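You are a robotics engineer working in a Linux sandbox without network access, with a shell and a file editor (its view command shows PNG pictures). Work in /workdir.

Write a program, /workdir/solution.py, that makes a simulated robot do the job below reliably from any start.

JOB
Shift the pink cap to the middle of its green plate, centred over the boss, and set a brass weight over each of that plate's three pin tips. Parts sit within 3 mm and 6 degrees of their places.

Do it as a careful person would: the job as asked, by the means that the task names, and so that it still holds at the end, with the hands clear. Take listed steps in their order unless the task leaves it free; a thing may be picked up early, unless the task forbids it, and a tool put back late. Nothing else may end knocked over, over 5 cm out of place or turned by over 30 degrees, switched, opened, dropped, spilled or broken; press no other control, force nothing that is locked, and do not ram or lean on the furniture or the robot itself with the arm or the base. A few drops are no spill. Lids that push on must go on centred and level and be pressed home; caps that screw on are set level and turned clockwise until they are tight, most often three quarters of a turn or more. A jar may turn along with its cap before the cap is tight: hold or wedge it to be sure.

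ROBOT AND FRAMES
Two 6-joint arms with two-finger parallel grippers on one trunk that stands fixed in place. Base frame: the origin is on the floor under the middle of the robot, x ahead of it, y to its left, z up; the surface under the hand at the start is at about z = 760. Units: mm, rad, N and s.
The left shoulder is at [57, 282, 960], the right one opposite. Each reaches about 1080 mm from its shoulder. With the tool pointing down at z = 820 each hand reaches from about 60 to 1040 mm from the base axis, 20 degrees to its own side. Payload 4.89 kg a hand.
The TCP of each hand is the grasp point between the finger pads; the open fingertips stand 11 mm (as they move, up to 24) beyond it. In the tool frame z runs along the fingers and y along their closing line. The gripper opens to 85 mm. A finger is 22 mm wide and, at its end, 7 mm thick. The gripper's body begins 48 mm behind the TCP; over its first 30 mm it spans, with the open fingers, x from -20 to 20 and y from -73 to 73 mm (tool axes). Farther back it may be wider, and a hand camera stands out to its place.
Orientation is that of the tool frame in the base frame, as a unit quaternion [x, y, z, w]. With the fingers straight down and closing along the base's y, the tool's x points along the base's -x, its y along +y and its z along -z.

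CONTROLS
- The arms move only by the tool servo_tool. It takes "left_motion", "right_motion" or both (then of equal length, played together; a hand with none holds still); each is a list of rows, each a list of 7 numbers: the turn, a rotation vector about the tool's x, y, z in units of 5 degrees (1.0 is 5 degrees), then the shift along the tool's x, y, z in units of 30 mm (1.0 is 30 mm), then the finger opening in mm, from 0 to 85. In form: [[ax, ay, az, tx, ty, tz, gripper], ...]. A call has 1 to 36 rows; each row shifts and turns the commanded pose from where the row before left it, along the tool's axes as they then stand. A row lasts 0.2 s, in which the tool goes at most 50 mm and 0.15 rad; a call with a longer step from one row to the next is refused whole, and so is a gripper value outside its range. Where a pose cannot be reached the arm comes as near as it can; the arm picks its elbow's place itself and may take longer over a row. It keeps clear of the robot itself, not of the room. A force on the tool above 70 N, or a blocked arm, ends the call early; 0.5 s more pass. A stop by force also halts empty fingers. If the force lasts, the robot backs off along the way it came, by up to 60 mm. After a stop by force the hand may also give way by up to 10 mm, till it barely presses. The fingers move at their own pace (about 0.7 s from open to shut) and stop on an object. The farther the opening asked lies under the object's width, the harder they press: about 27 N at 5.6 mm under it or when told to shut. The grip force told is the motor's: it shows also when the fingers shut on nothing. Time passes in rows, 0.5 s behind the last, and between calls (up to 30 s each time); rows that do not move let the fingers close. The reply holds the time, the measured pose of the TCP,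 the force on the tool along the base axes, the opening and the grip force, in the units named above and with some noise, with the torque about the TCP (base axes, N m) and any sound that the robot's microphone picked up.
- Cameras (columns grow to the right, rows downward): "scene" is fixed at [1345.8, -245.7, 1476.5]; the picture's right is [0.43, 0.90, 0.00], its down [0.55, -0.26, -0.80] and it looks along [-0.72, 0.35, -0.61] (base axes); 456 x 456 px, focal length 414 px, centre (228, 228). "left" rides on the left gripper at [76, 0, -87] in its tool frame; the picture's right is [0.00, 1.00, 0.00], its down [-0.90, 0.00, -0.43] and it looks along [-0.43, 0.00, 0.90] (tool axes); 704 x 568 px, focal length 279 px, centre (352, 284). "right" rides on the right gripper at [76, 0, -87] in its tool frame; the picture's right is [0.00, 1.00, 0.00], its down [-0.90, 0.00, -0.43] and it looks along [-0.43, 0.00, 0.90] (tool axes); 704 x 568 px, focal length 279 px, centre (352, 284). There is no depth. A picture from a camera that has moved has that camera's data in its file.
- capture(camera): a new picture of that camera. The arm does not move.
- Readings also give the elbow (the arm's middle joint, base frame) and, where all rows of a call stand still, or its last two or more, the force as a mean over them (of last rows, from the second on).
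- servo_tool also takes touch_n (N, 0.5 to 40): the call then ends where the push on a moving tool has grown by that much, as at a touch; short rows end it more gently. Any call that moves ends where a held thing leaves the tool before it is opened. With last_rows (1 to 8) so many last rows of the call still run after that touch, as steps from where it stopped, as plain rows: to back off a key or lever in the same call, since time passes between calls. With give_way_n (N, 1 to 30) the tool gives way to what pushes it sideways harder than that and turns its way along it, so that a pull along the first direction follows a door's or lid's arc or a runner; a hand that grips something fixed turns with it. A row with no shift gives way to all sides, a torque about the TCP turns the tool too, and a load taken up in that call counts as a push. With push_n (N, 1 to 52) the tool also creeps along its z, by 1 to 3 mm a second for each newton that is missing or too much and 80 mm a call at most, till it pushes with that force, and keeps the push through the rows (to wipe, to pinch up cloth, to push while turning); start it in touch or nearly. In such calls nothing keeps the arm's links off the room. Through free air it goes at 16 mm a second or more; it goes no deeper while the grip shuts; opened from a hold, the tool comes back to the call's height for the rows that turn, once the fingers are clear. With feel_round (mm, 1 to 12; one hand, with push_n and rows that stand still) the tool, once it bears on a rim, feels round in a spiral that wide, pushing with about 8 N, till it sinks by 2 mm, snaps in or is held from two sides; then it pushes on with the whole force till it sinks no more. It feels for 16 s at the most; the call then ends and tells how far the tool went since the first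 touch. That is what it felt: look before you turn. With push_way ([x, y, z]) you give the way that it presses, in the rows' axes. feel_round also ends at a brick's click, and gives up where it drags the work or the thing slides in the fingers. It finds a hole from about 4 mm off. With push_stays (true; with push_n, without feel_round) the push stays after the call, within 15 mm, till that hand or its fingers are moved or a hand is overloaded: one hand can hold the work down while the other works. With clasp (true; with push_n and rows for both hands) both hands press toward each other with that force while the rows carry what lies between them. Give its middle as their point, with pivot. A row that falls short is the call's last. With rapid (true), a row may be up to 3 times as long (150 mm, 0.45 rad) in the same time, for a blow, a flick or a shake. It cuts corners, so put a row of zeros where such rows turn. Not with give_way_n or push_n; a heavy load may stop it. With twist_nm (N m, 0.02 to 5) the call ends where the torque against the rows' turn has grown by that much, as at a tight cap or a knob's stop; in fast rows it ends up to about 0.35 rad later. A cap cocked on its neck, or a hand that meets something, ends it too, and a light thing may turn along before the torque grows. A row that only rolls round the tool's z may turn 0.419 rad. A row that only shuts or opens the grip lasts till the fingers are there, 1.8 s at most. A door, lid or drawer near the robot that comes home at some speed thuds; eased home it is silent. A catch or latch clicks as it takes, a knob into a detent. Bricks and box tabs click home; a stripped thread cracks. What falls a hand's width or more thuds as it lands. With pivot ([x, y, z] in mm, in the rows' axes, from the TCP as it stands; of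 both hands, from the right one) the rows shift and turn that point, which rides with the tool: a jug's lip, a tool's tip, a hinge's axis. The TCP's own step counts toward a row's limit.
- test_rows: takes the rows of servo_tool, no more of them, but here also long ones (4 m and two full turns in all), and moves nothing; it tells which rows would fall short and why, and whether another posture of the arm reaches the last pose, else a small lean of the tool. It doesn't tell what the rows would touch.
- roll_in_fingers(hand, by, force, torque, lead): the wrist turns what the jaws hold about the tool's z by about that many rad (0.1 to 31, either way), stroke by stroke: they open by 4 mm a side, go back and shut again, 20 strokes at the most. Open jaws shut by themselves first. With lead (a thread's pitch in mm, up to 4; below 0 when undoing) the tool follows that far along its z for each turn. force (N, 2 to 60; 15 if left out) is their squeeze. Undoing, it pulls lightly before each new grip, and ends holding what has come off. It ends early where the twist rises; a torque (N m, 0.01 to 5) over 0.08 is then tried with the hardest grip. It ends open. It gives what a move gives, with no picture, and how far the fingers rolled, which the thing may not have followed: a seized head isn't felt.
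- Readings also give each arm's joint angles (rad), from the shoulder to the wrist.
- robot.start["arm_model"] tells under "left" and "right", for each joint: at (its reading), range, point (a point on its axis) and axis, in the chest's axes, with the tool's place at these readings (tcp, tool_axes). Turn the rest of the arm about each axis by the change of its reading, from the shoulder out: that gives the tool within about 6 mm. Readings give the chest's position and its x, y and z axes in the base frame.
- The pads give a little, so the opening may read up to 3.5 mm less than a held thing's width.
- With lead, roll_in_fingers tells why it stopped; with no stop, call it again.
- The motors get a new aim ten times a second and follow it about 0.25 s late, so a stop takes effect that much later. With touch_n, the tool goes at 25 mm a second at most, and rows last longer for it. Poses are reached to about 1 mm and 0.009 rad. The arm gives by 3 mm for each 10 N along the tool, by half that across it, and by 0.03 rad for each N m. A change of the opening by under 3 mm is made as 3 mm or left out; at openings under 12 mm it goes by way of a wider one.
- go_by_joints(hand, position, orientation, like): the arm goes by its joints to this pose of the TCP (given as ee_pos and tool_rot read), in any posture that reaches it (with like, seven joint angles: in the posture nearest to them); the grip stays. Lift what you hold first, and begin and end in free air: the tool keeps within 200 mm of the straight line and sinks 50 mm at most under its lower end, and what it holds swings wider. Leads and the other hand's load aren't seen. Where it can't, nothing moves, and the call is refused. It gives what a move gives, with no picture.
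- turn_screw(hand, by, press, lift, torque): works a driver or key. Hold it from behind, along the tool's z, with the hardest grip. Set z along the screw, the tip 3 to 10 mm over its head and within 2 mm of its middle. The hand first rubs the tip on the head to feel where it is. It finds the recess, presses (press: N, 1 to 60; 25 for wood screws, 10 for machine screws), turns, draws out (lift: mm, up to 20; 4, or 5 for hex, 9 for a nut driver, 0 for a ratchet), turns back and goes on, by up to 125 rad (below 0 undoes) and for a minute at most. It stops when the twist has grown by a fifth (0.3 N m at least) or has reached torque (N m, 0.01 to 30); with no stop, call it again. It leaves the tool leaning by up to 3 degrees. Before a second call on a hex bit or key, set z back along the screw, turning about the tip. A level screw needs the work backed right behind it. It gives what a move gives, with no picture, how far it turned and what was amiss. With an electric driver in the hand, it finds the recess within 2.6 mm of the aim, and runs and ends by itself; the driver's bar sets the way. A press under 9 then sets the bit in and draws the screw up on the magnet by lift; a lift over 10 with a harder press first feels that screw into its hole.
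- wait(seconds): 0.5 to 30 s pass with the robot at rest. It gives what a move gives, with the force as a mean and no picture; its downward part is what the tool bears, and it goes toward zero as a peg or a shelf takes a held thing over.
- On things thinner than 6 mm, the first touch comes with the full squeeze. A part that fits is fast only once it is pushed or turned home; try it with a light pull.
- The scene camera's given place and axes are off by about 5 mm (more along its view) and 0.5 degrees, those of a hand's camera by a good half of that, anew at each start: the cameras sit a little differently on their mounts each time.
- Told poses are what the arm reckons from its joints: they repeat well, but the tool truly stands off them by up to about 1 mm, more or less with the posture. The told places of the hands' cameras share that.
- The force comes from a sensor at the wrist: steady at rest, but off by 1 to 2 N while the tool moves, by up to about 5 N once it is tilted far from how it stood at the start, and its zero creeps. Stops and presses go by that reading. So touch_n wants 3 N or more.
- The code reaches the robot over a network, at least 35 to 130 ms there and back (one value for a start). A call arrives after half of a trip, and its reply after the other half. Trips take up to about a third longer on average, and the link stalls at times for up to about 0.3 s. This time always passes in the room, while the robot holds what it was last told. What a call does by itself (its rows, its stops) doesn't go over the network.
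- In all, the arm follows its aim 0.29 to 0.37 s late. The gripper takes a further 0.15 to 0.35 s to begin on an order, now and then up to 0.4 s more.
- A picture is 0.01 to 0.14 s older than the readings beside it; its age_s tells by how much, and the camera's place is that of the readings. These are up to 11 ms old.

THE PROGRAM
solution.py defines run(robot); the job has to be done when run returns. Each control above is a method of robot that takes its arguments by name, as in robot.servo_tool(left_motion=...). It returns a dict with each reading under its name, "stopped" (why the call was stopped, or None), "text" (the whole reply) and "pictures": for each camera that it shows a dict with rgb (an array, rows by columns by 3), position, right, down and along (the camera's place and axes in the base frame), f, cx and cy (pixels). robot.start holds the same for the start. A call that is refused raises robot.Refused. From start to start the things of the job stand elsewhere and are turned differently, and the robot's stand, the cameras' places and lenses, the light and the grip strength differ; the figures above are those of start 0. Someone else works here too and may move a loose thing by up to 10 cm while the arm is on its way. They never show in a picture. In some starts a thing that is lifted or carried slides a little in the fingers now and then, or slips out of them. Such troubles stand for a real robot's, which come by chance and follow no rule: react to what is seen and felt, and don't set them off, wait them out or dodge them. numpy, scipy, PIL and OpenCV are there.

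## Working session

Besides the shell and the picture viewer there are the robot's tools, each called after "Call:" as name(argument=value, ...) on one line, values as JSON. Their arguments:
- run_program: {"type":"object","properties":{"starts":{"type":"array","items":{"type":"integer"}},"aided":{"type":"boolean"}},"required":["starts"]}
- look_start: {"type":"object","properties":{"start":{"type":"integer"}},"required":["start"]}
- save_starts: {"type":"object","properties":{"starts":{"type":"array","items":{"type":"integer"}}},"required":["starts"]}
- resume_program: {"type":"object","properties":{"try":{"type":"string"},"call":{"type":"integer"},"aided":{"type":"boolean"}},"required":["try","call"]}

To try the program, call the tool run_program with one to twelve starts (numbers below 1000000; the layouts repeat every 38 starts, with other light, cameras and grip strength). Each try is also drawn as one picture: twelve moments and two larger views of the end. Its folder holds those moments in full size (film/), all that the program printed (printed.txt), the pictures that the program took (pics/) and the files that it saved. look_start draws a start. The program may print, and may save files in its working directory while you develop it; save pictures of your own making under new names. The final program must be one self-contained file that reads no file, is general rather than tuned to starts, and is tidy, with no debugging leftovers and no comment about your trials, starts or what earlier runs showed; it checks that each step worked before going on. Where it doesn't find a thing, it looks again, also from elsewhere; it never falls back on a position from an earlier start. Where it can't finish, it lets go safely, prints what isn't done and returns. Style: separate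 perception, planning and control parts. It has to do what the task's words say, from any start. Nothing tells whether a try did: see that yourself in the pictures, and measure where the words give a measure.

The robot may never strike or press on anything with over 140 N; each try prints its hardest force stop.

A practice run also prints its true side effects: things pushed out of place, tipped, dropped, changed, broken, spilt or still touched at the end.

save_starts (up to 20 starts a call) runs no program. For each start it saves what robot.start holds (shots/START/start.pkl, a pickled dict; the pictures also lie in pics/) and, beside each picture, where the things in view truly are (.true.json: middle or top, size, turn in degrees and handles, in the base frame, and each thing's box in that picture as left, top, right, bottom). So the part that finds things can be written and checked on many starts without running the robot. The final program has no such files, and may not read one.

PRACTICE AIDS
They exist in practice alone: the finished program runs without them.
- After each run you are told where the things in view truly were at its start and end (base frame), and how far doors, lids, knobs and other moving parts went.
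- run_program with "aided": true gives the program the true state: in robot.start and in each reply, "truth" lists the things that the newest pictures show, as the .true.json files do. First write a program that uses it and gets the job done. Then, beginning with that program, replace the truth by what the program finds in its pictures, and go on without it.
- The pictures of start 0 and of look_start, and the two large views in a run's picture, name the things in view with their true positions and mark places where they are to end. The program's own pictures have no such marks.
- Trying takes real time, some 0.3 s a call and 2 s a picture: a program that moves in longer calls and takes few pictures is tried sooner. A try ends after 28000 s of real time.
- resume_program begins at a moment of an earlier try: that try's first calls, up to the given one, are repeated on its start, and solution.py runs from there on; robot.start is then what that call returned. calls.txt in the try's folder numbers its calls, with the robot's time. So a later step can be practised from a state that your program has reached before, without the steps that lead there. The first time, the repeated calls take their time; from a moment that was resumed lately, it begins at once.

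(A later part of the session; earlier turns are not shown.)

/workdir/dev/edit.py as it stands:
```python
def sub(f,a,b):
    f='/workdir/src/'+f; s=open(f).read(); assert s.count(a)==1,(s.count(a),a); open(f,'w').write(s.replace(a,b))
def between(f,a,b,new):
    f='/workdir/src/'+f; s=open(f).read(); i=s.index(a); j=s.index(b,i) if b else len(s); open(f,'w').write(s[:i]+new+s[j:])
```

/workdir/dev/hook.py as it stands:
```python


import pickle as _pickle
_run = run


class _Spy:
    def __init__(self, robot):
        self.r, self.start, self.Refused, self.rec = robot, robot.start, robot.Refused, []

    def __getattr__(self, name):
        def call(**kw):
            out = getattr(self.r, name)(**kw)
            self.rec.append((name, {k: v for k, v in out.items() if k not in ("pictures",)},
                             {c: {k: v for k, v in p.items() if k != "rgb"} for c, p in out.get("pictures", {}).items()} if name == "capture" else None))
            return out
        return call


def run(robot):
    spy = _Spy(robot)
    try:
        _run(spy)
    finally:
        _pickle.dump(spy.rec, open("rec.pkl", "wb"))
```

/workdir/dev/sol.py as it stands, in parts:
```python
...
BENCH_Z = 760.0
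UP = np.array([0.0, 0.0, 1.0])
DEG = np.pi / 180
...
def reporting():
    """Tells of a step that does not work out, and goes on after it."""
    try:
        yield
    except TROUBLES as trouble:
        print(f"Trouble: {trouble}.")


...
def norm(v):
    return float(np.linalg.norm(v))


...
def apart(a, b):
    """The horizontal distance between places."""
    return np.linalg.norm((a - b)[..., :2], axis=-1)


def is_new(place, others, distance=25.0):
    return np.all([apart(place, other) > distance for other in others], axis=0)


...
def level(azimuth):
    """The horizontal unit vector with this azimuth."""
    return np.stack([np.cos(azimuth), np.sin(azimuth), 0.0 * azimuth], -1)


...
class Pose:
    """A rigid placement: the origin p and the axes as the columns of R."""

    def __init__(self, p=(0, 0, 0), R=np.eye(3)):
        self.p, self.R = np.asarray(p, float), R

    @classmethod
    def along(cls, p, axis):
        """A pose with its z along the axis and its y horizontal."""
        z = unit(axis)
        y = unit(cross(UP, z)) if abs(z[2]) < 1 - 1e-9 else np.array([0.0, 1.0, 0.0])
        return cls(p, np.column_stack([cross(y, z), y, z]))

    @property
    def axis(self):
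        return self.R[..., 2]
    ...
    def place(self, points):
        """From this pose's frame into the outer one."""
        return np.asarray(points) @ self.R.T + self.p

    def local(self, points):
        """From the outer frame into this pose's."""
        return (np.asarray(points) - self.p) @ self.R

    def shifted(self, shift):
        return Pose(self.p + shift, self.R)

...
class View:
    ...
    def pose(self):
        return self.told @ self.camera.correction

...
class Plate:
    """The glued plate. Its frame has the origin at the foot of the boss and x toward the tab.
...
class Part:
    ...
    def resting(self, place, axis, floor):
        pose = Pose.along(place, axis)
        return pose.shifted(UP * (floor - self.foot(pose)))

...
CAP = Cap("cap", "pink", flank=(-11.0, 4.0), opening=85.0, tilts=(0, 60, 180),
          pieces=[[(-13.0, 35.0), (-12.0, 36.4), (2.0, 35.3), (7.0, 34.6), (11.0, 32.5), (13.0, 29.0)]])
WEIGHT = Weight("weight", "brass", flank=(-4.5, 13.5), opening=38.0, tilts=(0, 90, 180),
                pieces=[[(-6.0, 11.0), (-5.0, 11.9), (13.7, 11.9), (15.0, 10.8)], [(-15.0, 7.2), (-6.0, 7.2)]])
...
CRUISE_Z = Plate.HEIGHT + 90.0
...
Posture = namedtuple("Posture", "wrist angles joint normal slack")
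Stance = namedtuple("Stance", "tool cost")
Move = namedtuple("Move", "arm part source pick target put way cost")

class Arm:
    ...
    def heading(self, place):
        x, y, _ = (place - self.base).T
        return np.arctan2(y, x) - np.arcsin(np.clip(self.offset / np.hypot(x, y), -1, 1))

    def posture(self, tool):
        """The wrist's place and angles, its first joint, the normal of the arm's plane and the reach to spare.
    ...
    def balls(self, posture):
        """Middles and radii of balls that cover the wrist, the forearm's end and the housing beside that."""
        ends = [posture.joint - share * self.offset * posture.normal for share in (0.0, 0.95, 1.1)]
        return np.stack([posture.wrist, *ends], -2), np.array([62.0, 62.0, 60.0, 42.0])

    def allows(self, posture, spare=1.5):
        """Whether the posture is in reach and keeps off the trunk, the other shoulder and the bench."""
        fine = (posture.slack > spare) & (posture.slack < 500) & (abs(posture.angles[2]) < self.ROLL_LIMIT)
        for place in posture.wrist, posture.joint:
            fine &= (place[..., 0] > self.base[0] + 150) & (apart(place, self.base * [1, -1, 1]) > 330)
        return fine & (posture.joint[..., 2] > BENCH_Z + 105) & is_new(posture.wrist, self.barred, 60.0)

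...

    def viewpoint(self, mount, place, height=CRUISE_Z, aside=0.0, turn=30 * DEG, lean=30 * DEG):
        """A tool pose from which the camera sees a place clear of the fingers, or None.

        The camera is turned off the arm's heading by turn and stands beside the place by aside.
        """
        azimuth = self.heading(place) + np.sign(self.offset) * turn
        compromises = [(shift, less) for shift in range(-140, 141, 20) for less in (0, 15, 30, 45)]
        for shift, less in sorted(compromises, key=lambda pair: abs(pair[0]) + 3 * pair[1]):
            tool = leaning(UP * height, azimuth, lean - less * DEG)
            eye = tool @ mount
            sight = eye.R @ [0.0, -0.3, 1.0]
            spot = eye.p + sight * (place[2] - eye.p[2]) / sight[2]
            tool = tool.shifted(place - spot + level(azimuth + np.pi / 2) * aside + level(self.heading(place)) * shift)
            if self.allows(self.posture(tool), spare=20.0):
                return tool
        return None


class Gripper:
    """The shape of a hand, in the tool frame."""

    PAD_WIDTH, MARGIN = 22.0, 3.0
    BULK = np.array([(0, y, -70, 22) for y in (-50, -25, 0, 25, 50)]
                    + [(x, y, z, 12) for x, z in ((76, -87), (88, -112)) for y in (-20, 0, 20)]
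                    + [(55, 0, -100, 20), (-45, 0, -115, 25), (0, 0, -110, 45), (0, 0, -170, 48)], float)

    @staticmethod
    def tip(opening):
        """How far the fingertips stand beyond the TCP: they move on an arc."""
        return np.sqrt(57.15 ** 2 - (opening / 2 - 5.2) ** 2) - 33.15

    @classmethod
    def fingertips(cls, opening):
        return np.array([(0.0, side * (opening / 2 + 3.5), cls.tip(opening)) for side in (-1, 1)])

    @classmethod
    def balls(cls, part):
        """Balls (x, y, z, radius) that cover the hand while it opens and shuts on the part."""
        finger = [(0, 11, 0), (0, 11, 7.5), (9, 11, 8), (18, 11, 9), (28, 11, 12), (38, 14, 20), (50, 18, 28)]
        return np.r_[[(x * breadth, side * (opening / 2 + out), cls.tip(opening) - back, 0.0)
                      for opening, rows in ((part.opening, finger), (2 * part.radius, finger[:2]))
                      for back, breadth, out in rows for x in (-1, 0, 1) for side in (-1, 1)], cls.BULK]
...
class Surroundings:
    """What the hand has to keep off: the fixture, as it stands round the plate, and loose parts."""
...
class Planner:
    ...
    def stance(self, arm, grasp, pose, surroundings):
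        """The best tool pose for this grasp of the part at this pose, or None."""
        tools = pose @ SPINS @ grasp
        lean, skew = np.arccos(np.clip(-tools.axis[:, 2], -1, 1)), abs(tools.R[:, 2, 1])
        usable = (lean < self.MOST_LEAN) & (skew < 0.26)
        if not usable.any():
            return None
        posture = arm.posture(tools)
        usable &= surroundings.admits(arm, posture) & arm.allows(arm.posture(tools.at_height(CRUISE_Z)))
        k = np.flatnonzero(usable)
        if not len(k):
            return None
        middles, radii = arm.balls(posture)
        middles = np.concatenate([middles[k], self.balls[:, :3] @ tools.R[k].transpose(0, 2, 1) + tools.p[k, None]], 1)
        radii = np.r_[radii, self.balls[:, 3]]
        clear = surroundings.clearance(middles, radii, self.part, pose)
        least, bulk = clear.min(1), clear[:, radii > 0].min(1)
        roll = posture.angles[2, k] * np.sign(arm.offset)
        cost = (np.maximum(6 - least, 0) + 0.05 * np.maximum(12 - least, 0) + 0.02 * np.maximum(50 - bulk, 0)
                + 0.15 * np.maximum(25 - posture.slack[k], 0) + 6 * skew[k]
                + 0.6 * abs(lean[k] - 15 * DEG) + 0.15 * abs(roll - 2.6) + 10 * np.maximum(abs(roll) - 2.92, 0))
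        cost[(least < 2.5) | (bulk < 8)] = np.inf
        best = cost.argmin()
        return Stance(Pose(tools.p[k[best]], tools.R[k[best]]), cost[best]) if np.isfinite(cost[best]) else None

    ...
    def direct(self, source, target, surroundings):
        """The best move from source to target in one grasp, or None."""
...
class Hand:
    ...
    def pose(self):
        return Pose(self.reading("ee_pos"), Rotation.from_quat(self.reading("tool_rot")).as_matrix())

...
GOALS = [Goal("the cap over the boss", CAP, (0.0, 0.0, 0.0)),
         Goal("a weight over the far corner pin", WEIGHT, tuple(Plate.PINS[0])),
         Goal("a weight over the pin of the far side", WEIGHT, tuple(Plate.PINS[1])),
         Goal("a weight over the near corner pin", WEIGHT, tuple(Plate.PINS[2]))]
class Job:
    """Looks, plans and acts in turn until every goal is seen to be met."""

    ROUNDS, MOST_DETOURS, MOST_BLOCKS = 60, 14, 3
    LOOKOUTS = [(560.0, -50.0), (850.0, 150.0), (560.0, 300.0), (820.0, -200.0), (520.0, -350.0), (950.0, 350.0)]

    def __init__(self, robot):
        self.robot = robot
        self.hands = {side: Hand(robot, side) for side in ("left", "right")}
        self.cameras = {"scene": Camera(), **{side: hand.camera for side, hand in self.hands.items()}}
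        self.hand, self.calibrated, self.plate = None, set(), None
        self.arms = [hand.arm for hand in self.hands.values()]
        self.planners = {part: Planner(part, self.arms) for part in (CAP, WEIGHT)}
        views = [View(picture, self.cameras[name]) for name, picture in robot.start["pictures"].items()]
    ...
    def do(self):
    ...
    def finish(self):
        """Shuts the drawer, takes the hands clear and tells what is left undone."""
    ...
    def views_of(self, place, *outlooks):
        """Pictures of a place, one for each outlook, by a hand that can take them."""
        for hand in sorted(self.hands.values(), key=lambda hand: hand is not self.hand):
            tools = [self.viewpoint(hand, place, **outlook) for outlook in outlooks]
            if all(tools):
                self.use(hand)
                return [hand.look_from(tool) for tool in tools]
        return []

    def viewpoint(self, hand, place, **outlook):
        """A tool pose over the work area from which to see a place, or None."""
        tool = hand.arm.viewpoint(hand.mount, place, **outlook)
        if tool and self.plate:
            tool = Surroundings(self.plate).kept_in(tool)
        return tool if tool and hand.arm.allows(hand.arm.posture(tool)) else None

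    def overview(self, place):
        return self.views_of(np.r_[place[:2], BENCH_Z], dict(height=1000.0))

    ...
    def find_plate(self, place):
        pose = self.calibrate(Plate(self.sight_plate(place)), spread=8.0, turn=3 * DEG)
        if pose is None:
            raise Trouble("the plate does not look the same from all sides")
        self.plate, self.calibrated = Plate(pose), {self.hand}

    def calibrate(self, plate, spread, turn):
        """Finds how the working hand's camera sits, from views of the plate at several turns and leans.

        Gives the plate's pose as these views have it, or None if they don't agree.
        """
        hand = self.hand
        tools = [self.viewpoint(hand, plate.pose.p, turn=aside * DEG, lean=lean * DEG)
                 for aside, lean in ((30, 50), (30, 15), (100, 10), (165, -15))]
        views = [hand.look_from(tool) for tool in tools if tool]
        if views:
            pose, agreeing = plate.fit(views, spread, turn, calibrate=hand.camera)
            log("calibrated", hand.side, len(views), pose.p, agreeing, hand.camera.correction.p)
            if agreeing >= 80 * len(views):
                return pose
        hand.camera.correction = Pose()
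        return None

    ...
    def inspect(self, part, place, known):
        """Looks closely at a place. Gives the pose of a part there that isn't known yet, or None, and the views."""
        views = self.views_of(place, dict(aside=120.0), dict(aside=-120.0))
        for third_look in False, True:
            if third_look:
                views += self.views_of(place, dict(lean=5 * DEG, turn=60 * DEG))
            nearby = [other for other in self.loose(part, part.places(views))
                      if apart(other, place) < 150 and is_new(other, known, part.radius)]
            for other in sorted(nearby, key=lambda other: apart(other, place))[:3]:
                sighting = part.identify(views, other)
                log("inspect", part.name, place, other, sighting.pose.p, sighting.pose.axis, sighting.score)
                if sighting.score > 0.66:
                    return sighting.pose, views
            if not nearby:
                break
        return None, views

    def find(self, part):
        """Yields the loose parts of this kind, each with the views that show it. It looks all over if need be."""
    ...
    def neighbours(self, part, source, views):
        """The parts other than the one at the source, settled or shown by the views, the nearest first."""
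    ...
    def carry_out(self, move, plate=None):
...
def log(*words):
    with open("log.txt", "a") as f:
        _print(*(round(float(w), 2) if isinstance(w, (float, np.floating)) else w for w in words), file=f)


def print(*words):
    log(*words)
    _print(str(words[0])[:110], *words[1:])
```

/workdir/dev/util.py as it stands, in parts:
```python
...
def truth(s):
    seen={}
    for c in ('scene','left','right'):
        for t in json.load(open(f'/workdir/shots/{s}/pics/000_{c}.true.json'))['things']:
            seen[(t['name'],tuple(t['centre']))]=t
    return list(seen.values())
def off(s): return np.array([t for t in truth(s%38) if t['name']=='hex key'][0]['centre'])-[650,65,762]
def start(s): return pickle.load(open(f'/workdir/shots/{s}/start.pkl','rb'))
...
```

```bash
cd /workdir/dev; cat edit.py; cat > e40.py <<'EOF'
from edit import *
c='/workdir/src/c_planning.py'; e='/workdir/src/e_job.py'
sub(c,'for share in (0.0, 0.95, 1.1)]','for share in (0.0, 0.95, 1.15)]')
sub(c,'''Stance = namedtuple("Stance", "tool cost")
''','''Outlook = namedtuple("Outlook", "height aside turn lean", defaults=(CRUISE_Z, 0.0, 30 * DEG, 30 * DEG))
Stance = namedtuple("Stance", "tool cost")
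''')
sub(c,'''    def viewpoint(self, mount, place, height=CRUISE_Z, aside=0.0, turn=30 * DEG, lean=30 * DEG):
        """A tool pose from which the camera sees a place clear of the fingers, or None.

        The camera is turned off the arm's heading by turn and stands beside the place by aside.
        """
        azimuth''','''    def viewpoint(self, mount, place, outlook):
        """A tool pose from which the camera sees a place clear of the fingers, or None.

        The outlook tells how far the camera is turned off the arm's heading, and how far it stands aside.
        """
        height, aside, turn, lean = outlook
        azimuth''')
sub(c,'''                + 0.15 * np.maximum(25 - posture.slack[k], 0) + 6 * skew[k]
''','''                + 0.15 * np.maximum(25 - slack, 0) + 0.3 * np.maximum(5 - slack, 0) + 6 * skew[k]
''')
sub(c,'''        roll = posture.angles[2, k] * np.sign(arm.offset)
''','''        roll, slack = posture.angles[2, k] * np.sign(arm.offset), posture.slack[k]
''')
sub(e,'''        """Pictures of a place, one for each outlook, by a hand that can take them."""
        for hand in sorted(self.hands.values(), key=lambda hand: hand is not self.hand):
            tools = [self.viewpoint(hand, place, **outlook) for outlook in outlooks]
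''','''        """Pictures of a place, one for each outlook, by a hand that can take them, from another side if need be."""
        hands = sorted(self.hands.values(), key=lambda hand: hand is not self.hand)
        for hand, further in product(hands, np.multiply((0, 60, 120, 180), DEG)):
            tools = [self.viewpoint(hand, place, outlook._replace(turn=outlook.turn + further)) for outlook in outlooks]
''')
sub(e,'''    def viewpoint(self, hand, place, **outlook):''','''    def viewpoint(self, hand, place, outlook):''')
sub(e,'hand.arm.viewpoint(hand.mount, place, **outlook)','hand.arm.viewpoint(hand.mount, place, outlook)')
s=open(e).read().replace('dict(height','Outlook(height').replace('dict(aside','Outlook(aside').replace('dict(lean','Outlook(lean')
open(e,'w').write(s)
sub(e,'self.viewpoint(hand, plate.pose.p, turn=aside * DEG, lean=lean * DEG)','self.viewpoint(hand, plate.pose.p, Outlook(turn=aside * DEG, lean=lean * DEG))')
EOF
python e40.py; sh build.sh; grep -n "dict(\|Outlook" sol.py; cat > t32.py <<'EOF'
from util import *
import sys
class R: pass
def where(job,h,p,outs):
    for k,f in enumerate((0,60,120,180)):
        ts=[job.viewpoint(h,p,o._replace(turn=o.turn+f*DEG)) for o in outs]
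        if all(ts): return k,ts
    return None,None
mask=np.zeros((568,704),'u1'); cv2.fillPoly(mask,[np.array([(0,568),(0,520),(180,375),(215,300),(490,300),(525,375),(704,520),(704,568)])],1)
def sees(h,t,p):
    e=t@h.mount; q=e.local(p); px=q[:2]/q[2]*279+[352,284]
    return q[2]>0 and (px>20).all() and (px<[684,548]).all() and not mask[int(px[1]),int(px[0])]
for lay in map(int,sys.argv[1:]):
    st=start(lay); r=R(); r.start=st; job=Job(r)
    job.plate=Plate(Pose(np.array([981.5,224.1,802])+off(lay)*[1,1,0])); print(lay,off(lay))
    L=job.hands['left']; Rr=job.hands['right']
    looks=[]
    for lo in job.LOOKOUTS:
        for h in L,Rr:
            k,ts=where(job,h,np.r_[lo,760],[Outlook(height=1000.)])
            if ts: looks.append((h,ts[0])); break
    for x in range(220,-700,-40):
        row=cov=''
        for y in range(-580,340,40):
            p=job.plate.pose.place((x,y,-28))
            k,ts=where(job,L,p,[Outlook(aside=120.),Outlook(aside=-120.)]); h=L; ch=str(k)
            if ts is None: k,ts=where(job,Rr,p,[Outlook(aside=120.),Outlook(aside=-120.)]); h=Rr; ch='.' if ts is None else 'R'
            row+=ch+('' if ts is None else ' ' if all(sees(h,t,p) for t in ts) else '!' if any(sees(h,t,p) for t in ts) else 'X').ljust(1)
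            cov+=str(sum(sees(h,t,p) and apart((t@h.mount).p,p)<520 for h,t in looks)).replace('0','.')
        print(f'{x:5}',row,'  ',cov)
EOF
time python t32.py 10 4 0
```

```text
def sub(f,a,b):
    f='/workdir/src/'+f; s=open(f).read(); assert s.count(a)==1,(s.count(a),a); open(f,'w').write(s.replace(a,b))
def between(f,a,b,new):
    f='/workdir/src/'+f; s=open(f).read(); i=s.index(a); j=s.index(b,i) if b else len(s); open(f,'w').write(s[:i]+new+s[j:])
1262:        return self.views_of(np.r_[place[:2], BENCH_Z], dict(height=1000.0))
1319:        views = self.views_of(place, dict(aside=120.0), dict(aside=-120.0))
1322:                views += self.views_of(place, dict(lean=5 * DEG, turn=60 * DEG))
1353:        views = self.views_of(place, dict(aside=110.0, height=910.0), dict(aside=-110.0, height=910.0))
1360:                miss = self.miss(goal, self.views_of(target, dict(aside=70.0), dict(aside=-70.0, lean=15 * DEG)))
1432:            views = self.views_of(middle, dict(height=1090.0, lean=5 * DEG, turn=turn * DEG))
10 [ 0. 50.  0.]Traceback (most recent call last):
  File "/workdir/dev/e40.py", line 3, in <module>
    sub(c,'for share in (0.0, 0.95, 1.1)]','for share in (0.0, 0.95, 1.15)]')
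    ~~~^^^^^^^^^^^^^^^^^^^^^^^^^^^^^^^^^^^^^^^^^^^^^^^^^^^^^^^^^^^^^^^^^^^^^^
  File "/workdir/dev/edit.py", line 2, in sub
    f='/workdir/src/'+f; s=open(f).read(); assert s.count(a)==1,(s.count(a),a); open(f,'w').write(s.replace(a,b))
                           ~~~~^^^
FileNotFoundError: [Errno 2] No such file or directory: '/workdir/src//workdir/src/c_planning.py'
Traceback (most recent call last):
  File "/workdir/dev/t32.py", line 20, in <module>
    k,ts=where(job,h,np.r_[lo,760],[Outlook(height=1000.)])
                                    ^^^^^^^
NameError: name 'Outlook' is not defined

real	0m1.056s
user	0m1.073s
sys	0m0.121s
```

```bash
cd /workdir/dev; sed -i "s#^c='/workdir/src/c_planning.py'; e='/workdir/src/e_job.py'#c='c_planning.py'; e='e_job.py'#; s#open(e)#open('/workdir/src/'+e)#; s#open(e,'w')#open('/workdir/src/'+e,'w')#" e40.py; python e40.py; sh build.sh; grep -n "dict(\|Outlook" sol.py; time python t32.py 10 4 0
```

```text
628:Outlook = namedtuple("Outlook", "height aside turn lean", defaults=(CRUISE_Z, 0.0, 30 * DEG, 30 * DEG))
1265:        return self.views_of(np.r_[place[:2], BENCH_Z], Outlook(height=1000.0))
1292:        tools = [self.viewpoint(hand, plate.pose.p, Outlook(turn=aside * DEG, lean=lean * DEG))
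1322:        views = self.views_of(place, Outlook(aside=120.0), Outlook(aside=-120.0))
1325:                views += self.views_of(place, Outlook(lean=5 * DEG, turn=60 * DEG))
1356:        views = self.views_of(place, Outlook(aside=110.0, height=910.0), Outlook(aside=-110.0, height=910.0))
1363:                miss = self.miss(goal, self.views_of(target, Outlook(aside=70.0), Outlook(aside=-70.0, lean=15 * DEG)))
1435:            views = self.views_of(middle, Outlook(height=1090.0, lean=5 * DEG, turn=turn * DEG))
10 [ 0. 50.  0.]
  220 R R R R R . . . . . . 0 0 0 0 0 0 0 0 0 0 0 0     ..111111.....1112211111
  180 R R R R R R R R 0 0 0 0 0 0 0 0 0 0 0 0 0 0 0     .11111111...11222221111
  140 R R R R R R 0 0 0 0 0 0 0 0 0 0 0 0 0 0 0 0 0     1111111111.122222222111
  100 R R R R 0 0 0 0 0 0 0 0 0 0 0 0 0 0 0 0 0 0 0     11111111113322222222111
   60 R R 0 0 0 0 0 0 0 0 0 0 0 0 0 0 0 0 0 0 0 0 0     11111111333332222222211
   20 R 0 0 0 0 0 0 0 0 0 0 0 0 0 0 0 0 0 0 0 0 0 0     11111124433333322222221
  -20 0 0 0 0 0 0 0 0 0 0 0 0 0 0 0 0 0 0 0 0 0 0 0     11111244443333322222222
  -60 0 0 0 0 0 0 0 0 0 0 0 0 0 0 0 0 0 0 0 0 0 0 0     22111344444422222222222
 -100 0 0 0 0 0 0 0 0 0 0 0 0 0 0 0 0 0 0 0 0 0 0 0     22234444333333222222211
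 -140 0 0 0 0 0 0 0 0 0 0 0 0 0 0 0 0 0 0 0 0 0 0 0     22334454443333322122221
 -180 0 0 0 0 0 0 0 0 0 0 0 0 0 0 0 0 0 0 0 0 0 0 0     23344444433333332.11111
 -220 0 0 0 0 0 0 0 0 0 0 0 0 0 0 0 0 0 0 0 0 0 0 0     23344433333333212211111
 -260 0 0 0 0 0 0 0 0 0 0 0 0 0 0 0 0 0 0 0 0 0 0 0     23444432333332322221111
 -300 0 0 0 0 0 0 0 0 0 0 0 0 0 0 0 0 0 0 0 0 0 0 0     23444222233333322111111
 -340 0 0 0 0 0 0 0 0 0 0 0 0 0 0 0 0 0 0 0 1 1!1!1!    23432222234323111111111
 -380 0 0 0 0 0 0 0 0 0 0 0 0 0 0 0 0 0 0 0 1 1!1!1!    23332222334222111111111
 -420 0 0 0 0 0 0 0 0 0 0 0 0 0 0 0 0 0 0 0 0 1!2!2!    33323233333221111111111
 -460 0 0 0 0 0 0 0 0 0 0 0 0 0 0 0 0 0 0 1 1 2!2!2!    33322333332221111111.11
 -500 0 0 0 0 0 0 0 0 0 0 0 0 0 0 0 0 0 0 0 0 0 0 2!    333222233321211111.....
 -540 0 0 0 0 0 0 0 0 0 0 0 0 0 0 0 0 0 0 0 2 2!2!2!    3322221332211111.......
 -580 0 0 0 0 0 0 0 0 0 0 0 0 0 0 0 0 0 0 0 0 0 2!2!    232222121221111........
 -620 0 0 0 0!0!0!0!0!0 0 0 0 0 0 0 0 0 0 0 0 3 3 3     2211221211211..........
 -660 1 0!0!1 0!0!0!0!0 0 0 0 0 0 0 0 0 0 0 3 3 3 3!    2211112111111..........
4 [  50. -100.    0.]
  220 . . . . . . . . . . . . . . . . . . . . . . .     ......111.........111.1
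  180 R R R R R R R R . . . . . . . . 0 0 0 0 0 0 0     .....111111......111221
  140 R R R R R R R R R R R . . 0 0 0 0 0 0 0 0 0 0     .....1111111....1122222
  100 R R R R R R R R R R 0 0 0 0 0 0 0 0 0 0 0 0 0     ....1111111111.12222222
   60 R R R R R R R R 0 0 0 0 0 0 0 0 0 0 0 0 0 0 0     ....1111111111322222222
   20 R R R R R R R 0 0 0 0 0 0 0 0 0 0 0 0 0 0 0 0     ...11111111133333222222
  -20 R R R R R 0 0 0 0 0 0 0 0 0 0 0 0 0 0 0 0 0 0     ...11111112333333322222
  -60 R R R R 0 0 0 0 0 0 0 0 0 0 0 0 0 0 0 0 0 0 0     ..111111124444333332222
 -100 R R R 0 0 0 0 0 0 0 0 0 0 0 0 0 0 0 0 0 0 0 0     11222111144444432222222
 -140 R R 0 0 0 0 0 0 0 0 0 0 0 0 0 0 0 0 0 0 0 0 0     12222222344433333222222
 -180 R 0 0 0 0 0 0 0 0 0 0 0 0 0 0 0 0 0 0 0 0 0 0     12222233445433333322222
 -220 0 0 0 0 0 0 0 0 0 0 0 0 0 0 0 0 0 0 0 0 0 0 0     222223344434433333331.1
 -260 0 0 0 0 0 0 0 0 0 0 0 0 0 0 0 0 0 0 0 0 0 0 0     22222334443433333321211
 -300 0 0 0 0 0 0 0 0 0 0 0 0 0 0 0 0 0 0 0 0 0 0 0     22222344433233333222222
 -340 0 0 0 0 0 0 0 0 0 0 0 0 0 0 0 0 0 0 0 0 0 0 0     22222344432233333322211
 -380 0 0 0 0 0 0 0 0 0 0 0 0 0 0 0 0 0 0 0 0 0 0 1!    22222343222223433321111
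 -420 0 0 0 0 0 0 0 0 0 0 0 0 0 0 0 0 0 0 0 1 1 1!2!    22222333222223422211111
 -460 0 0 0 0 0 0 0 0 0 0 0 0 0 0 0 0 0 0 0 1 0 0 0     22223332222333322111111
 -500 0 0 0 0 0 0 0 0 0 0 0 0 0 0 0 0 0 0 0 0 2 2!2!    22233322223333222111111
 -540 0 0 0 0 0 0 0 0 0 0 0 0 0 0 0 0 0 0 0 0 2 0 0     2223332221333221111111.
 -580 0 0 0 0 0 0 0 0 0 0 0 0 0 0 0 0 0 0 0 0 0 2!2!    113333222213322111111..
 -620 R 0 0 0 0 0 0 0 0 0 0 0 0 0 0 0 0 0 0 0 0 1!0     1122332222122221111....
 -660 R 1 1 0 0 0 0 0!0!0!0!0 0 0 0 0 0 0 0 0 0 0 3     12222212221212111......
0 [0. 0. 0.]
  220 R R R R R R . . . . . . . 0 0 0 0 0 0 0 0 0 0     ...111111.....111222111
  180 R R R R R R R R R 0 0 0 0 0 0 0 0 0 0 0 0 0 0     ..11111111...1122222111
  140 R R R R R R R 0 0 0 0 0 0 0 0 0 0 0 0 0 0 0 0     ..111111111112222222211
  100 R R R R R 0 0 0 0 0 0 0 0 0 0 0 0 0 0 0 0 0 0     .1111111111332222222221
   60 R R R R 0 0 0 0 0 0 0 0 0 0 0 0 0 0 0 0 0 0 0     .1111111123333322222221
   20 R R 0 0 0 0 0 0 0 0 0 0 0 0 0 0 0 0 0 0 0 0 0     11111112443333332222222
  -20 R 0 0 0 0 0 0 0 0 0 0 0 0 0 0 0 0 0 0 0 0 0 0     11111114444433332222222
  -60 0 0 0 0 0 0 0 0 0 0 0 0 0 0 0 0 0 0 0 0 0 0 0     22211134444442222222222
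 -100 0 0 0 0 0 0 0 0 0 0 0 0 0 0 0 0 0 0 0 0 0 0 0     22222344433333322222221
 -140 0 0 0 0 0 0 0 0 0 0 0 0 0 0 0 0 0 0 0 0 0 0 0     22223444444333332212122
 -180 0 0 0 0 0 0 0 0 0 0 0 0 0 0 0 0 0 0 0 0 0 0 0     223334444433333332.1111
 -220 0 0 0 0 0 0 0 0 0 0 0 0 0 0 0 0 0 0 0 0 0 0 0     22334443333333331221111
 -260 0 0 0 0 0 0 0 0 0 0 0 0 0 0 0 0 0 0 0 0 0 0 0     22334443233333232222111
 -300 0 0 0 0 0 0 0 0 0 0 0 0 0 0 0 0 0 0 0 0 0 0 0     22244422223333332211111
 -340 0 0 0 0 0 0 0 0 0 0 0 0 0 0 0 0 0 0 0 1 1!1!1!    22333322222432331111111
 -380 0 0 0 0 0 0 0 0 0 0 0 0 0 0 0 0 0 0 1 1 1!1!2!    22332222223422211111111
 -420 0 0 0 0 0 0 0 0 0 0 0 0 0 0 0 0 0 0 0 0 2!2!2!    23332222333332211111111
 -460 0 0 0 0 0 0 0 0 0 0 0 0 0 0 0 0 0 0 0 1 2!2!2!    233322223332221111111.1
 -500 0 0 0 0 0 0 0 0 0 0 0 0 0 0 0 0 0 0 0 0 0 0 2!    3333222133321211111....
 -540 0 0 0 0 0 0 0 0 0 0 0 0 0 0 0 0 0 0 0 2 2!2!2!    333322212322111111.....
 -580 0 0 0 0 0 0 0 0 0 0 0 0 0 0 0 0 0 0 0 0 0 0 3     2222222122221111.......
 -620 0 0 0 0 0!0!0!0!0!0 0 0 0 0 0 0 0 0 0 0 3 3 3     222112221112111........
 -660 1 1 0!0!0!0!0!0!0!0 0 0 0 0 0 0 0 0 0 3 3 3 3     222211121211111........
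real	0m19.173s
user	0m18.921s
sys	0m0.189s
```

```bash
cd /workdir/dev; cp sol.py sol_prev.py; cat > e41.py <<'EOF'
from edit import *
c='c_planning.py'; e='e_job.py'
sub(c,'''    def viewpoint(self, mount, place, outlook):
        """A tool pose from which the camera sees a place clear of the fingers, or None.
''','''    def viewpoints(self, mount, place, outlook):
        """Yields tool poses that point the camera toward a place, the truest to the outlook first.
''')
sub(c,'''            tool = tool.shifted(place - spot + level(azimuth + np.pi / 2) * aside + level(self.heading(place)) * shift)
            if self.allows(self.posture(tool), spare=20.0):
                return tool
        return None
''','''            yield tool.shifted(place - spot + level(azimuth + np.pi / 2) * aside + level(self.heading(place)) * shift)
''')
sub(c,'''    @classmethod
    def fingertips(cls, opening):''','''    @staticmethod
    def hides(eye, place):
        """Whether the fingers may stand between the hand's camera, at this pose, and a place."""
        right, down, along = eye.local(place)
        return down > max(0.05 * along, abs(right) - 0.5 * along)

    @classmethod
    def fingertips(cls, opening):''')
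between(e,'    def viewpoint(self, hand, place, outlook):','    def overview(','''    def viewpoint(self, hand, place, outlook):
        """A tool pose over the work area from which to see a place clear of the fingers, or None."""
        tools = hand.arm.viewpoints(hand.mount, place, outlook)
        for tool in map(Surroundings(self.plate).kept_in, tools) if self.plate else tools:
            if hand.arm.allows(hand.arm.posture(tool), spare=20.0) and not Gripper.hides(tool @ hand.mount, place):
                return tool
        return None

''')
sub(e,'''    LOOKOUTS = [(560.0, -50.0), (850.0, 150.0), (560.0, 300.0), (820.0, -200.0), (520.0, -350.0), (950.0, 350.0)]
''','''    LOOKOUTS = [(560, -50), (850, 150), (560, 300), (820, -200), (520, -350), (950, 350), (400, 400)]
''')
EOF
python e41.py; sh build.sh; python t32.py 10 4; cat > t37.py <<'EOF'
from util import *
import sol_prev as old
class R: pass
for lay in range(38):
    st=start(lay); r=R(); r.start=st; jobs=[Job(r),old.Job(r)]; out=[]
    p=np.array([981.5,224.1,802])+off(lay)*[1,1,0]
    cases=[('cal%d'%a,p,dict(turn=a*DEG,lean=l*DEG)) for a,l in ((30, 50), (30, 15), (100, 10), (165, -15))]
    for k,g in enumerate(GOALS):
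        t=p+g.place+UP*14
        cases+=[(f'aud{k}',(t+p)/2,dict(aside=a,height=910.)) for a in (110,-110)]+[(f'aud2{k}',t,dict(aside=70.)),(f'aud2{k}',t,dict(aside=-70.,lean=15*DEG))]
    cases+=[('ov',p*[1,1,0]+UP*760,dict(height=1000.))]+[('bare',p+(-520,0,-42),dict(height=1090.,lean=5*DEG,turn=t*DEG)) for t in (15,90)]
    cases+=[('lo%d'%k,np.r_[l,760.],dict(height=1000.)) for k,l in enumerate(Job.LOOKOUTS)]
    for t in truth(lay):
        if t['name'] in('pink cap','brass weight'): cases+=[(t['name'][:4],np.array(t['centre']),dict(aside=a)) for a in (120,-120)]
    for j,m in zip(jobs,(Plate,old.Plate)): j.plate=m((Pose if m is Plate else old.Pose)(p))
    for n,pl,kw in cases:
        a,b=[j.viewpoint(j.hands['left'],pl,Outlook(**kw)) for j in jobs]
        if (a is None)!=(b is None): out.append(n+(' lost' if a is None else ' won'))
        elif a and norm(a.p-b.p)>1: out.append(f'{n} {norm(a.p-b.p):.0f}')
        elif a is None: out.append(n+' none')
    print(lay,out)
EOF
python t37.py
```

```text
10 [ 0. 50.  0.]
  220 R R R R R . . . . . . 0 0 0 0 0 0 0 0 0 0 0 0     ..111111.....1112211111
  180 R R R R R R R R 0 0 0 0 0 0 0 0 0 0 0 0 0 0 0     .11111111...11222221111
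  140 R R R R R R 0 0 0 0 0 0 0 0 0 0 0 0 0 0 0 0 0     1111111111.122222222111
  100 R R R R 0 0 0 0 0 0 0 0 0 0 0 0 0 0 0 0 0 0 0     11111111113322222222111
   60 R R 0 0 0 0 0 0 0 0 0 0 0 0 0 0 0 0 0 0 0 0 0     11111111333332222222211
   20 R 0 0 0 0 0 0 0 0 0 0 0 0 0 0 0 0 0 0 0 0 0 0     11111124433333322222221
  -20 0 0 0 0 0 0 0 0 0 0 0 0 0 0 0 0 0 0 0 0 0 0 0     11111244443333322222222
  -60 0 0 0 0 0 0 0 0 0 0 0 0 0 0 0 0 0 0 0 0 0 0 0     22111344444422222222222
 -100 0 0 0 0 0 0 0 0 0 0 0 0 0 0 0 0 0 0 0 0 0 0 0     22234444333333222222211
 -140 0 0 0 0 0 0 0 0 0 0 0 0 0 0 0 0 0 0 0 0 0 0 0     22334454443333322122221
 -180 0 0 0 0 0 0 0 0 0 0 0 0 0 0 0 0 0 0 0 0 0 0 0     23344444433333332.11111
 -220 0 0 0 0 0 0 0 0 0 0 0 0 0 0 0 0 0 0 0 0 0 0 0     23344433333333212211111
 -260 0 0 0 0 0 0 0 0 0 0 0 0 0 0 0 0 0 0 0 0 0 0 0     23444432333332322221111
 -300 0 0 0 0 0 0 0 0 0 0 0 0 0 0 0 0 0 0 0 0 0 0 0     23444222233333322111111
 -340 0 0 0 0 0 0 0 0 0 0 0 0 0 0 0 0 0 0 0 0 0 0 0     23432222234323111111111
 -380 0 0 0 0 0 0 0 0 0 0 0 0 0 0 0 0 0 0 0 0 0 0 0     23332222334222111111111
 -420 0 0 0 0 0 0 0 0 0 0 0 0 0 0 0 0 0 0 0 0 0 0 0     33323233333221111112222
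 -460 0 0 0 0 0 0 0 0 0 0 0 0 0 0 0 0 0 0 0 0 0 0 0     33322333332221222222122
 -500 0 0 0 0 0 0 0 0 0 0 0 0 0 0 0 0 0 0 0 0 0 0 0     33322223333232222211111
 -540 0 0 0 0 0 0 0 0 0 0 0 0 0 0 0 0 0 0 0 0 0 0 0     33222213323222221111111
 -580 0 0 0 0 0 0 0 0 0 0 0 0 0 0 0 0 0 0 0 0 0 0 0     23222212123222211111111
 -620 0 0 0 0 0 0 0 0 0 0 0 0 0 0 0 0 0 0 0 0 0 0 0     22112212123221111111111
 -660 1 1 1 1 1 1 1 0 0 0 0 0 0 0 0 0 0 0 0 0 0 0 3     22111121122221111111111
4 [  50. -100.    0.]
  220 R R . . . . . . . . . . . . . . . . . . . . 0     ......111.........111.1
  180 R R R R R R R R . . . . . . . . 0 0 0 0 0 0 0     .....111111......111221
  140 R R R R R R R R R R R . . 0 0 0 0 0 0 0 0 0 0     .....1111111....1122222
  100 R R R R R R R R R R 0 0 0 0 0 0 0 0 0 0 0 0 0     ....1111111111.12222222
   60 R R R R R R R R 0 0 0 0 0 0 0 0 0 0 0 0 0 0 0     ....1111111111322222222
   20 R R R R R R R 0 0 0 0 0 0 0 0 0 0 0 0 0 0 0 0     ...11111111133333222222
  -20 R R R R R 0 0 0 0 0 0 0 0 0 0 0 0 0 0 0 0 0 0     ...11111112333333322222
  -60 R R R R 0 0 0 0 0 0 0 0 0 0 0 0 0 0 0 0 0 0 0     ..111111124444333332222
 -100 R R R 0 0 0 0 0 0 0 0 0 0 0 0 0 0 0 0 0 0 0 0     11222111144444432222222
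 -140 R R 0 0 0 0 0 0 0 0 0 0 0 0 0 0 0 0 0 0 0 0 0     12222222344433333222222
 -180 R 0 0 0 0 0 0 0 0 0 0 0 0 0 0 0 0 0 0 0 0 0 0     12222233445433333322222
 -220 0 0 0 0 0 0 0 0 0 0 0 0 0 0 0 0 0 0 0 0 0 0 0     222223344434433333331.1
 -260 0 0 0 0 0 0 0 0 0 0 0 0 0 0 0 0 0 0 0 0 0 0 0     22222334443433333321211
 -300 0 0 0 0 0 0 0 0 0 0 0 0 0 0 0 0 0 0 0 0 0 0 0     22222344433233333222222
 -340 0 0 0 0 0 0 0 0 0 0 0 0 0 0 0 0 0 0 0 0 0 0 0     22222344432233333322211
 -380 0 0 0 0 0 0 0 0 0 0 0 0 0 0 0 0 0 0 0 0 0 0 0     22222343222223433321111
 -420 0 0 0 0 0 0 0 0 0 0 0 0 0 0 0 0 0 0 0 0 0 0 0     22222333222223422211111
 -460 0 0 0 0 0 0 0 0 0 0 0 0 0 0 0 0 0 0 0 0 0 0 0     22223332222333322111111
 -500 0 0 0 0 0 0 0 0 0 0 0 0 0 0 0 0 0 0 0 0 0 0 0     22233322223333222112222
 -540 0 0 0 0 0 0 0 0 0 0 0 0 0 0 0 0 0 0 0 0 0 0 0     22233322213332322222221
 -580 0 0 0 0 0 0 0 0 0 0 0 0 0 0 0 0 0 0 0 0 0 0 0     11333322221332322222211
 -620 R 0 0 0 0 0 0 0 0 0 0 0 0 0 0 0 0 0 0 0 0 0 0     11223322221222322221111
 -660 R 1 1 0 0 0 0 0 0 0 0 0 0 0 0 0 0 0 0 0 0 0 0     12222212221213222111111
0 []
1 []
2 []
3 []
4 []
5 []
6 []
7 []
8 []
9 []
10 []
11 []
12 ['bras 20']
13 []
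14 ['bras 20']
15 []
16 []
17 []
18 []
19 []
20 []
21 []
22 []
23 []
24 []
25 []
26 []
27 []
28 []
29 []
30 []
31 []
32 []
33 []
34 []
35 []
36 []
37 []
```

```bash
cd /workdir/dev; python - <<'EOF'
from util import *
print([(l,tuple(off(l)[:2].astype(int).tolist())) for l in range(38)])
EOF
sed -i "s/else 'X').ljust(1)/else 'X').ljust(1)\n            if ts and apart((ts[0]@h.mount).p,(ts[1]@h.mount).p)<110: row=row[:-1]+'b'/" t32.py; python t32.py 11 | tail -16
```

```text
[(0, (0, 0)), (1, (-100, 50)), (2, (0, -50)), (3, (-50, 50)), (4, (50, -100)), (5, (-50, -100)), (6, (-100, -150)), (7, (-100, -100)), (8, (0, -150)), (9, (-100, -50)), (10, (0, 50)), (11, (-100, -50)), (12, (-100, -50)), (13, (0, -100)), (14, (-50, -50)), (15, (0, -100)), (16, (0, 50)), (17, (-100, 0)), (18, (-50, 0)), (19, (-100, -100)), (20, (-50, 50)), (21, (-100, -100)), (22, (-50, -100)), (23, (-100, 50)), (24, (50, 0)), (25, (-100, 0)), (26, (-100, -150)), (27, (-100, -150)), (28, (-100, 50)), (29, (-50, 50)), (30, (-100, -150)), (31, (-100, 50)), (32, (-100, 50)), (33, (-100, -50)), (34, (0, 50)), (35, (-50, -50)), (36, (-100, 0)), (37, (-100, -50))]
  -60 0 0 0 0 0 0 0 0 0 0 0 0 0 0 0 0 0 0 0 0 0 0 0b    22223344444433333321.22
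 -100 0 0 0 0 0 0 0 0 0 0 0 0 0 0 0 0 0 0 0 0 0 0 0b    22223344434333333212111
 -140 0 0 0 0 0 0 0 0 0 0 0 0 0 0 0 0 0 0 0 0 0 0 0b    22223444333333332222211
 -180 0 0 0 0 0 0 0 0 0 0 0 0 0 0 0 0 0 0 0 0 0 0b0b    22224444322333333222111
 -220 0 0 0 0 0 0 0 0 0 0 0 0 0 0 0 0 0 0 0 0 0 0 0b    22224432222233333211111
 -260 0 0 0 0 0 0 0 0 0 0 0 0 0 0 0 0 0 0 0 0 0 0b0b    22233432222243222111111
 -300 0 0 0 0 0 0 0 0 0 0 0 0 0 0 0 0 0 0 0 0 0 0 0b    22233232223333221111111
 -340 0 0 0 0 0 0 0 0 0 0 0 0 0 0 0 0 0 0 0 0 0 0 0b    22333223233333221112222
 -380 0 0 0 0 0 0 0 0 0 0 0 0 0 0 0 0 0 0 0 0 0 0 0b    22333222233323322222221
 -420 0 0 0 0 0 0 0 0 0 0 0 0 0 0 0 0 0 0 0 0 0 0 0b    23333222133322222222111
 -460 0 0 0 0 0 0 0 0 0 0 0 0 0 0 0 0 0 0 0 0 0 0 0b    12233222213232222211111
 -500 1 0 0 0 0 0 0 0 0 0 0 0 0 0 0 0 0 0 0 0 0 0 0b    22222222212232221111111
 -540 1 1 1 1 1 1 1 0 0 0 0 0 0 0 0 0 0 0 0 0 0 0b0b    22221112211132221111111
 -580 1 1 1 1 1 1 1 1 1 1 0 0 0 0 0 0 0 0 0 0 2 3 3b    22222211112222221111111
 -620 1 1 1 1 1 1 1 1 1 1 1 1 1 2 2 0 0 0 2 2 3 3 3b    1222222111132222111....
 -660 1 1 1 1 1 1 1 1 1 1 1 1 1b2 2 2 2 2 2 3 3 3bRb    11122221111322211......
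```

```bash
cd /workdir/dev; cat x5.py; cat log.py; cat > x8.py <<'EOF'


def run(robot):
    """Practice: carry the three weights to awkward places, forget them, then do the job."""
    job = Job(robot)
    job.find_plate(job.clues[CAP][0])
    n = int(abs(robot.start["left_ee_pos"][0]) * 10) % 3
    sets = [[(-610, 240), (-625, -420), (-470, 300)], [(-630, 120), (-560, 305), (-630, -150)], [(-640, 300), (-520, -540), (-630, 0)]]
    done = []
    for k, spot in enumerate(sets[n]):
        for source, views in job.find(WEIGHT):
            if not is_new(source.p, done, 40): continue
            place = job.plate.pose.place((*spot, -42))
            S = Surroundings(job.plate, job.neighbours(WEIGHT, source, views), (), [place])
            for axis in [level(a) for a in np.array([60, 120, -60, -120, 0]) * DEG][:5 * (k != 1)] + [UP]:
                move = job.planners[WEIGHT].direct(source, WEIGHT.resting(place, axis, BENCH_Z), S)
                if move: break
            print("moving to", spot, bool(move))
            if move:
                with reporting():
                    job.carry_out(move); done.append(place)
            break
    job.clues[WEIGHT] = []
    log("=== now the job")
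    job.find_plate = lambda place: None
    try:
        job.do()
    finally:
        job.finish()
EOF
cd ..; cat dev/sol.py dev/x8.py dev/hook.py > solution.py
```

```text
_job_run = run
def run(robot):
    rng = np.random.default_rng(int(abs(sum(robot.start["left_ee_pos"])) * 10) + SEED)
    state = dict(armed=None, dropped=Counter(), job=None)
    play, put, advance = Hand._play, Carry.put, Job.advance
    def _advance(self, goal):
        state["goal"] = goal
        return advance(self, goal)
    def _put(self, plate=None):
        goal = state["goal"]
        if plate and not state["dropped"][goal] and rng.random() < (0.4 if goal.part is CAP else 0.8):
            state["armed"] = rng.uniform(0.0, 1.0)
        state["dropped"][goal] += bool(plate)
        return put(self, plate)
    def _play(self, poses, **options):
        if state["armed"] is None:
            return play(self, poses, **options)
        k, state["armed"] = int(state["armed"] * (len(poses) - 3)), None
        rows, aim = [], self.aim
        for i, pose in enumerate((poses + [poses[-1]] * 3)[:min(k + 4, 36)]):
            step, aim = aim.step_to(pose), pose
            rows.append([*np.r_[step[3:] / (5 * DEG), step[:3] / 30].tolist(), self.opening + 14 * (i >= k)])
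        robot.servo_tool(**{f"{self.side}_motion": rows}); self.aim = aim
        play(self, [aim] * 4)
        out = robot.capture(camera="scene")
        log("DROP at", aim.p, [(t["name"][:1], t["centre"], t["tilt"]) for t in out.get("truth", []) if t["name"] in ("pink cap", "brass weight")])
        return "the held thing left the tool (test)"
    Hand._play, Carry.put, Job.advance = _play, _put, _advance
    _job_run(robot)
SEED = 0


np.set_printoptions(suppress=True, precision=2, linewidth=200)
_print = print


def log(*words):
    with open("log.txt", "a") as f:
        _print(*(round(float(w), 2) if isinstance(w, (float, np.floating)) else w for w in words), file=f)


def print(*words):
    log(*words)
    _print(str(words[0])[:110], *words[1:])
```

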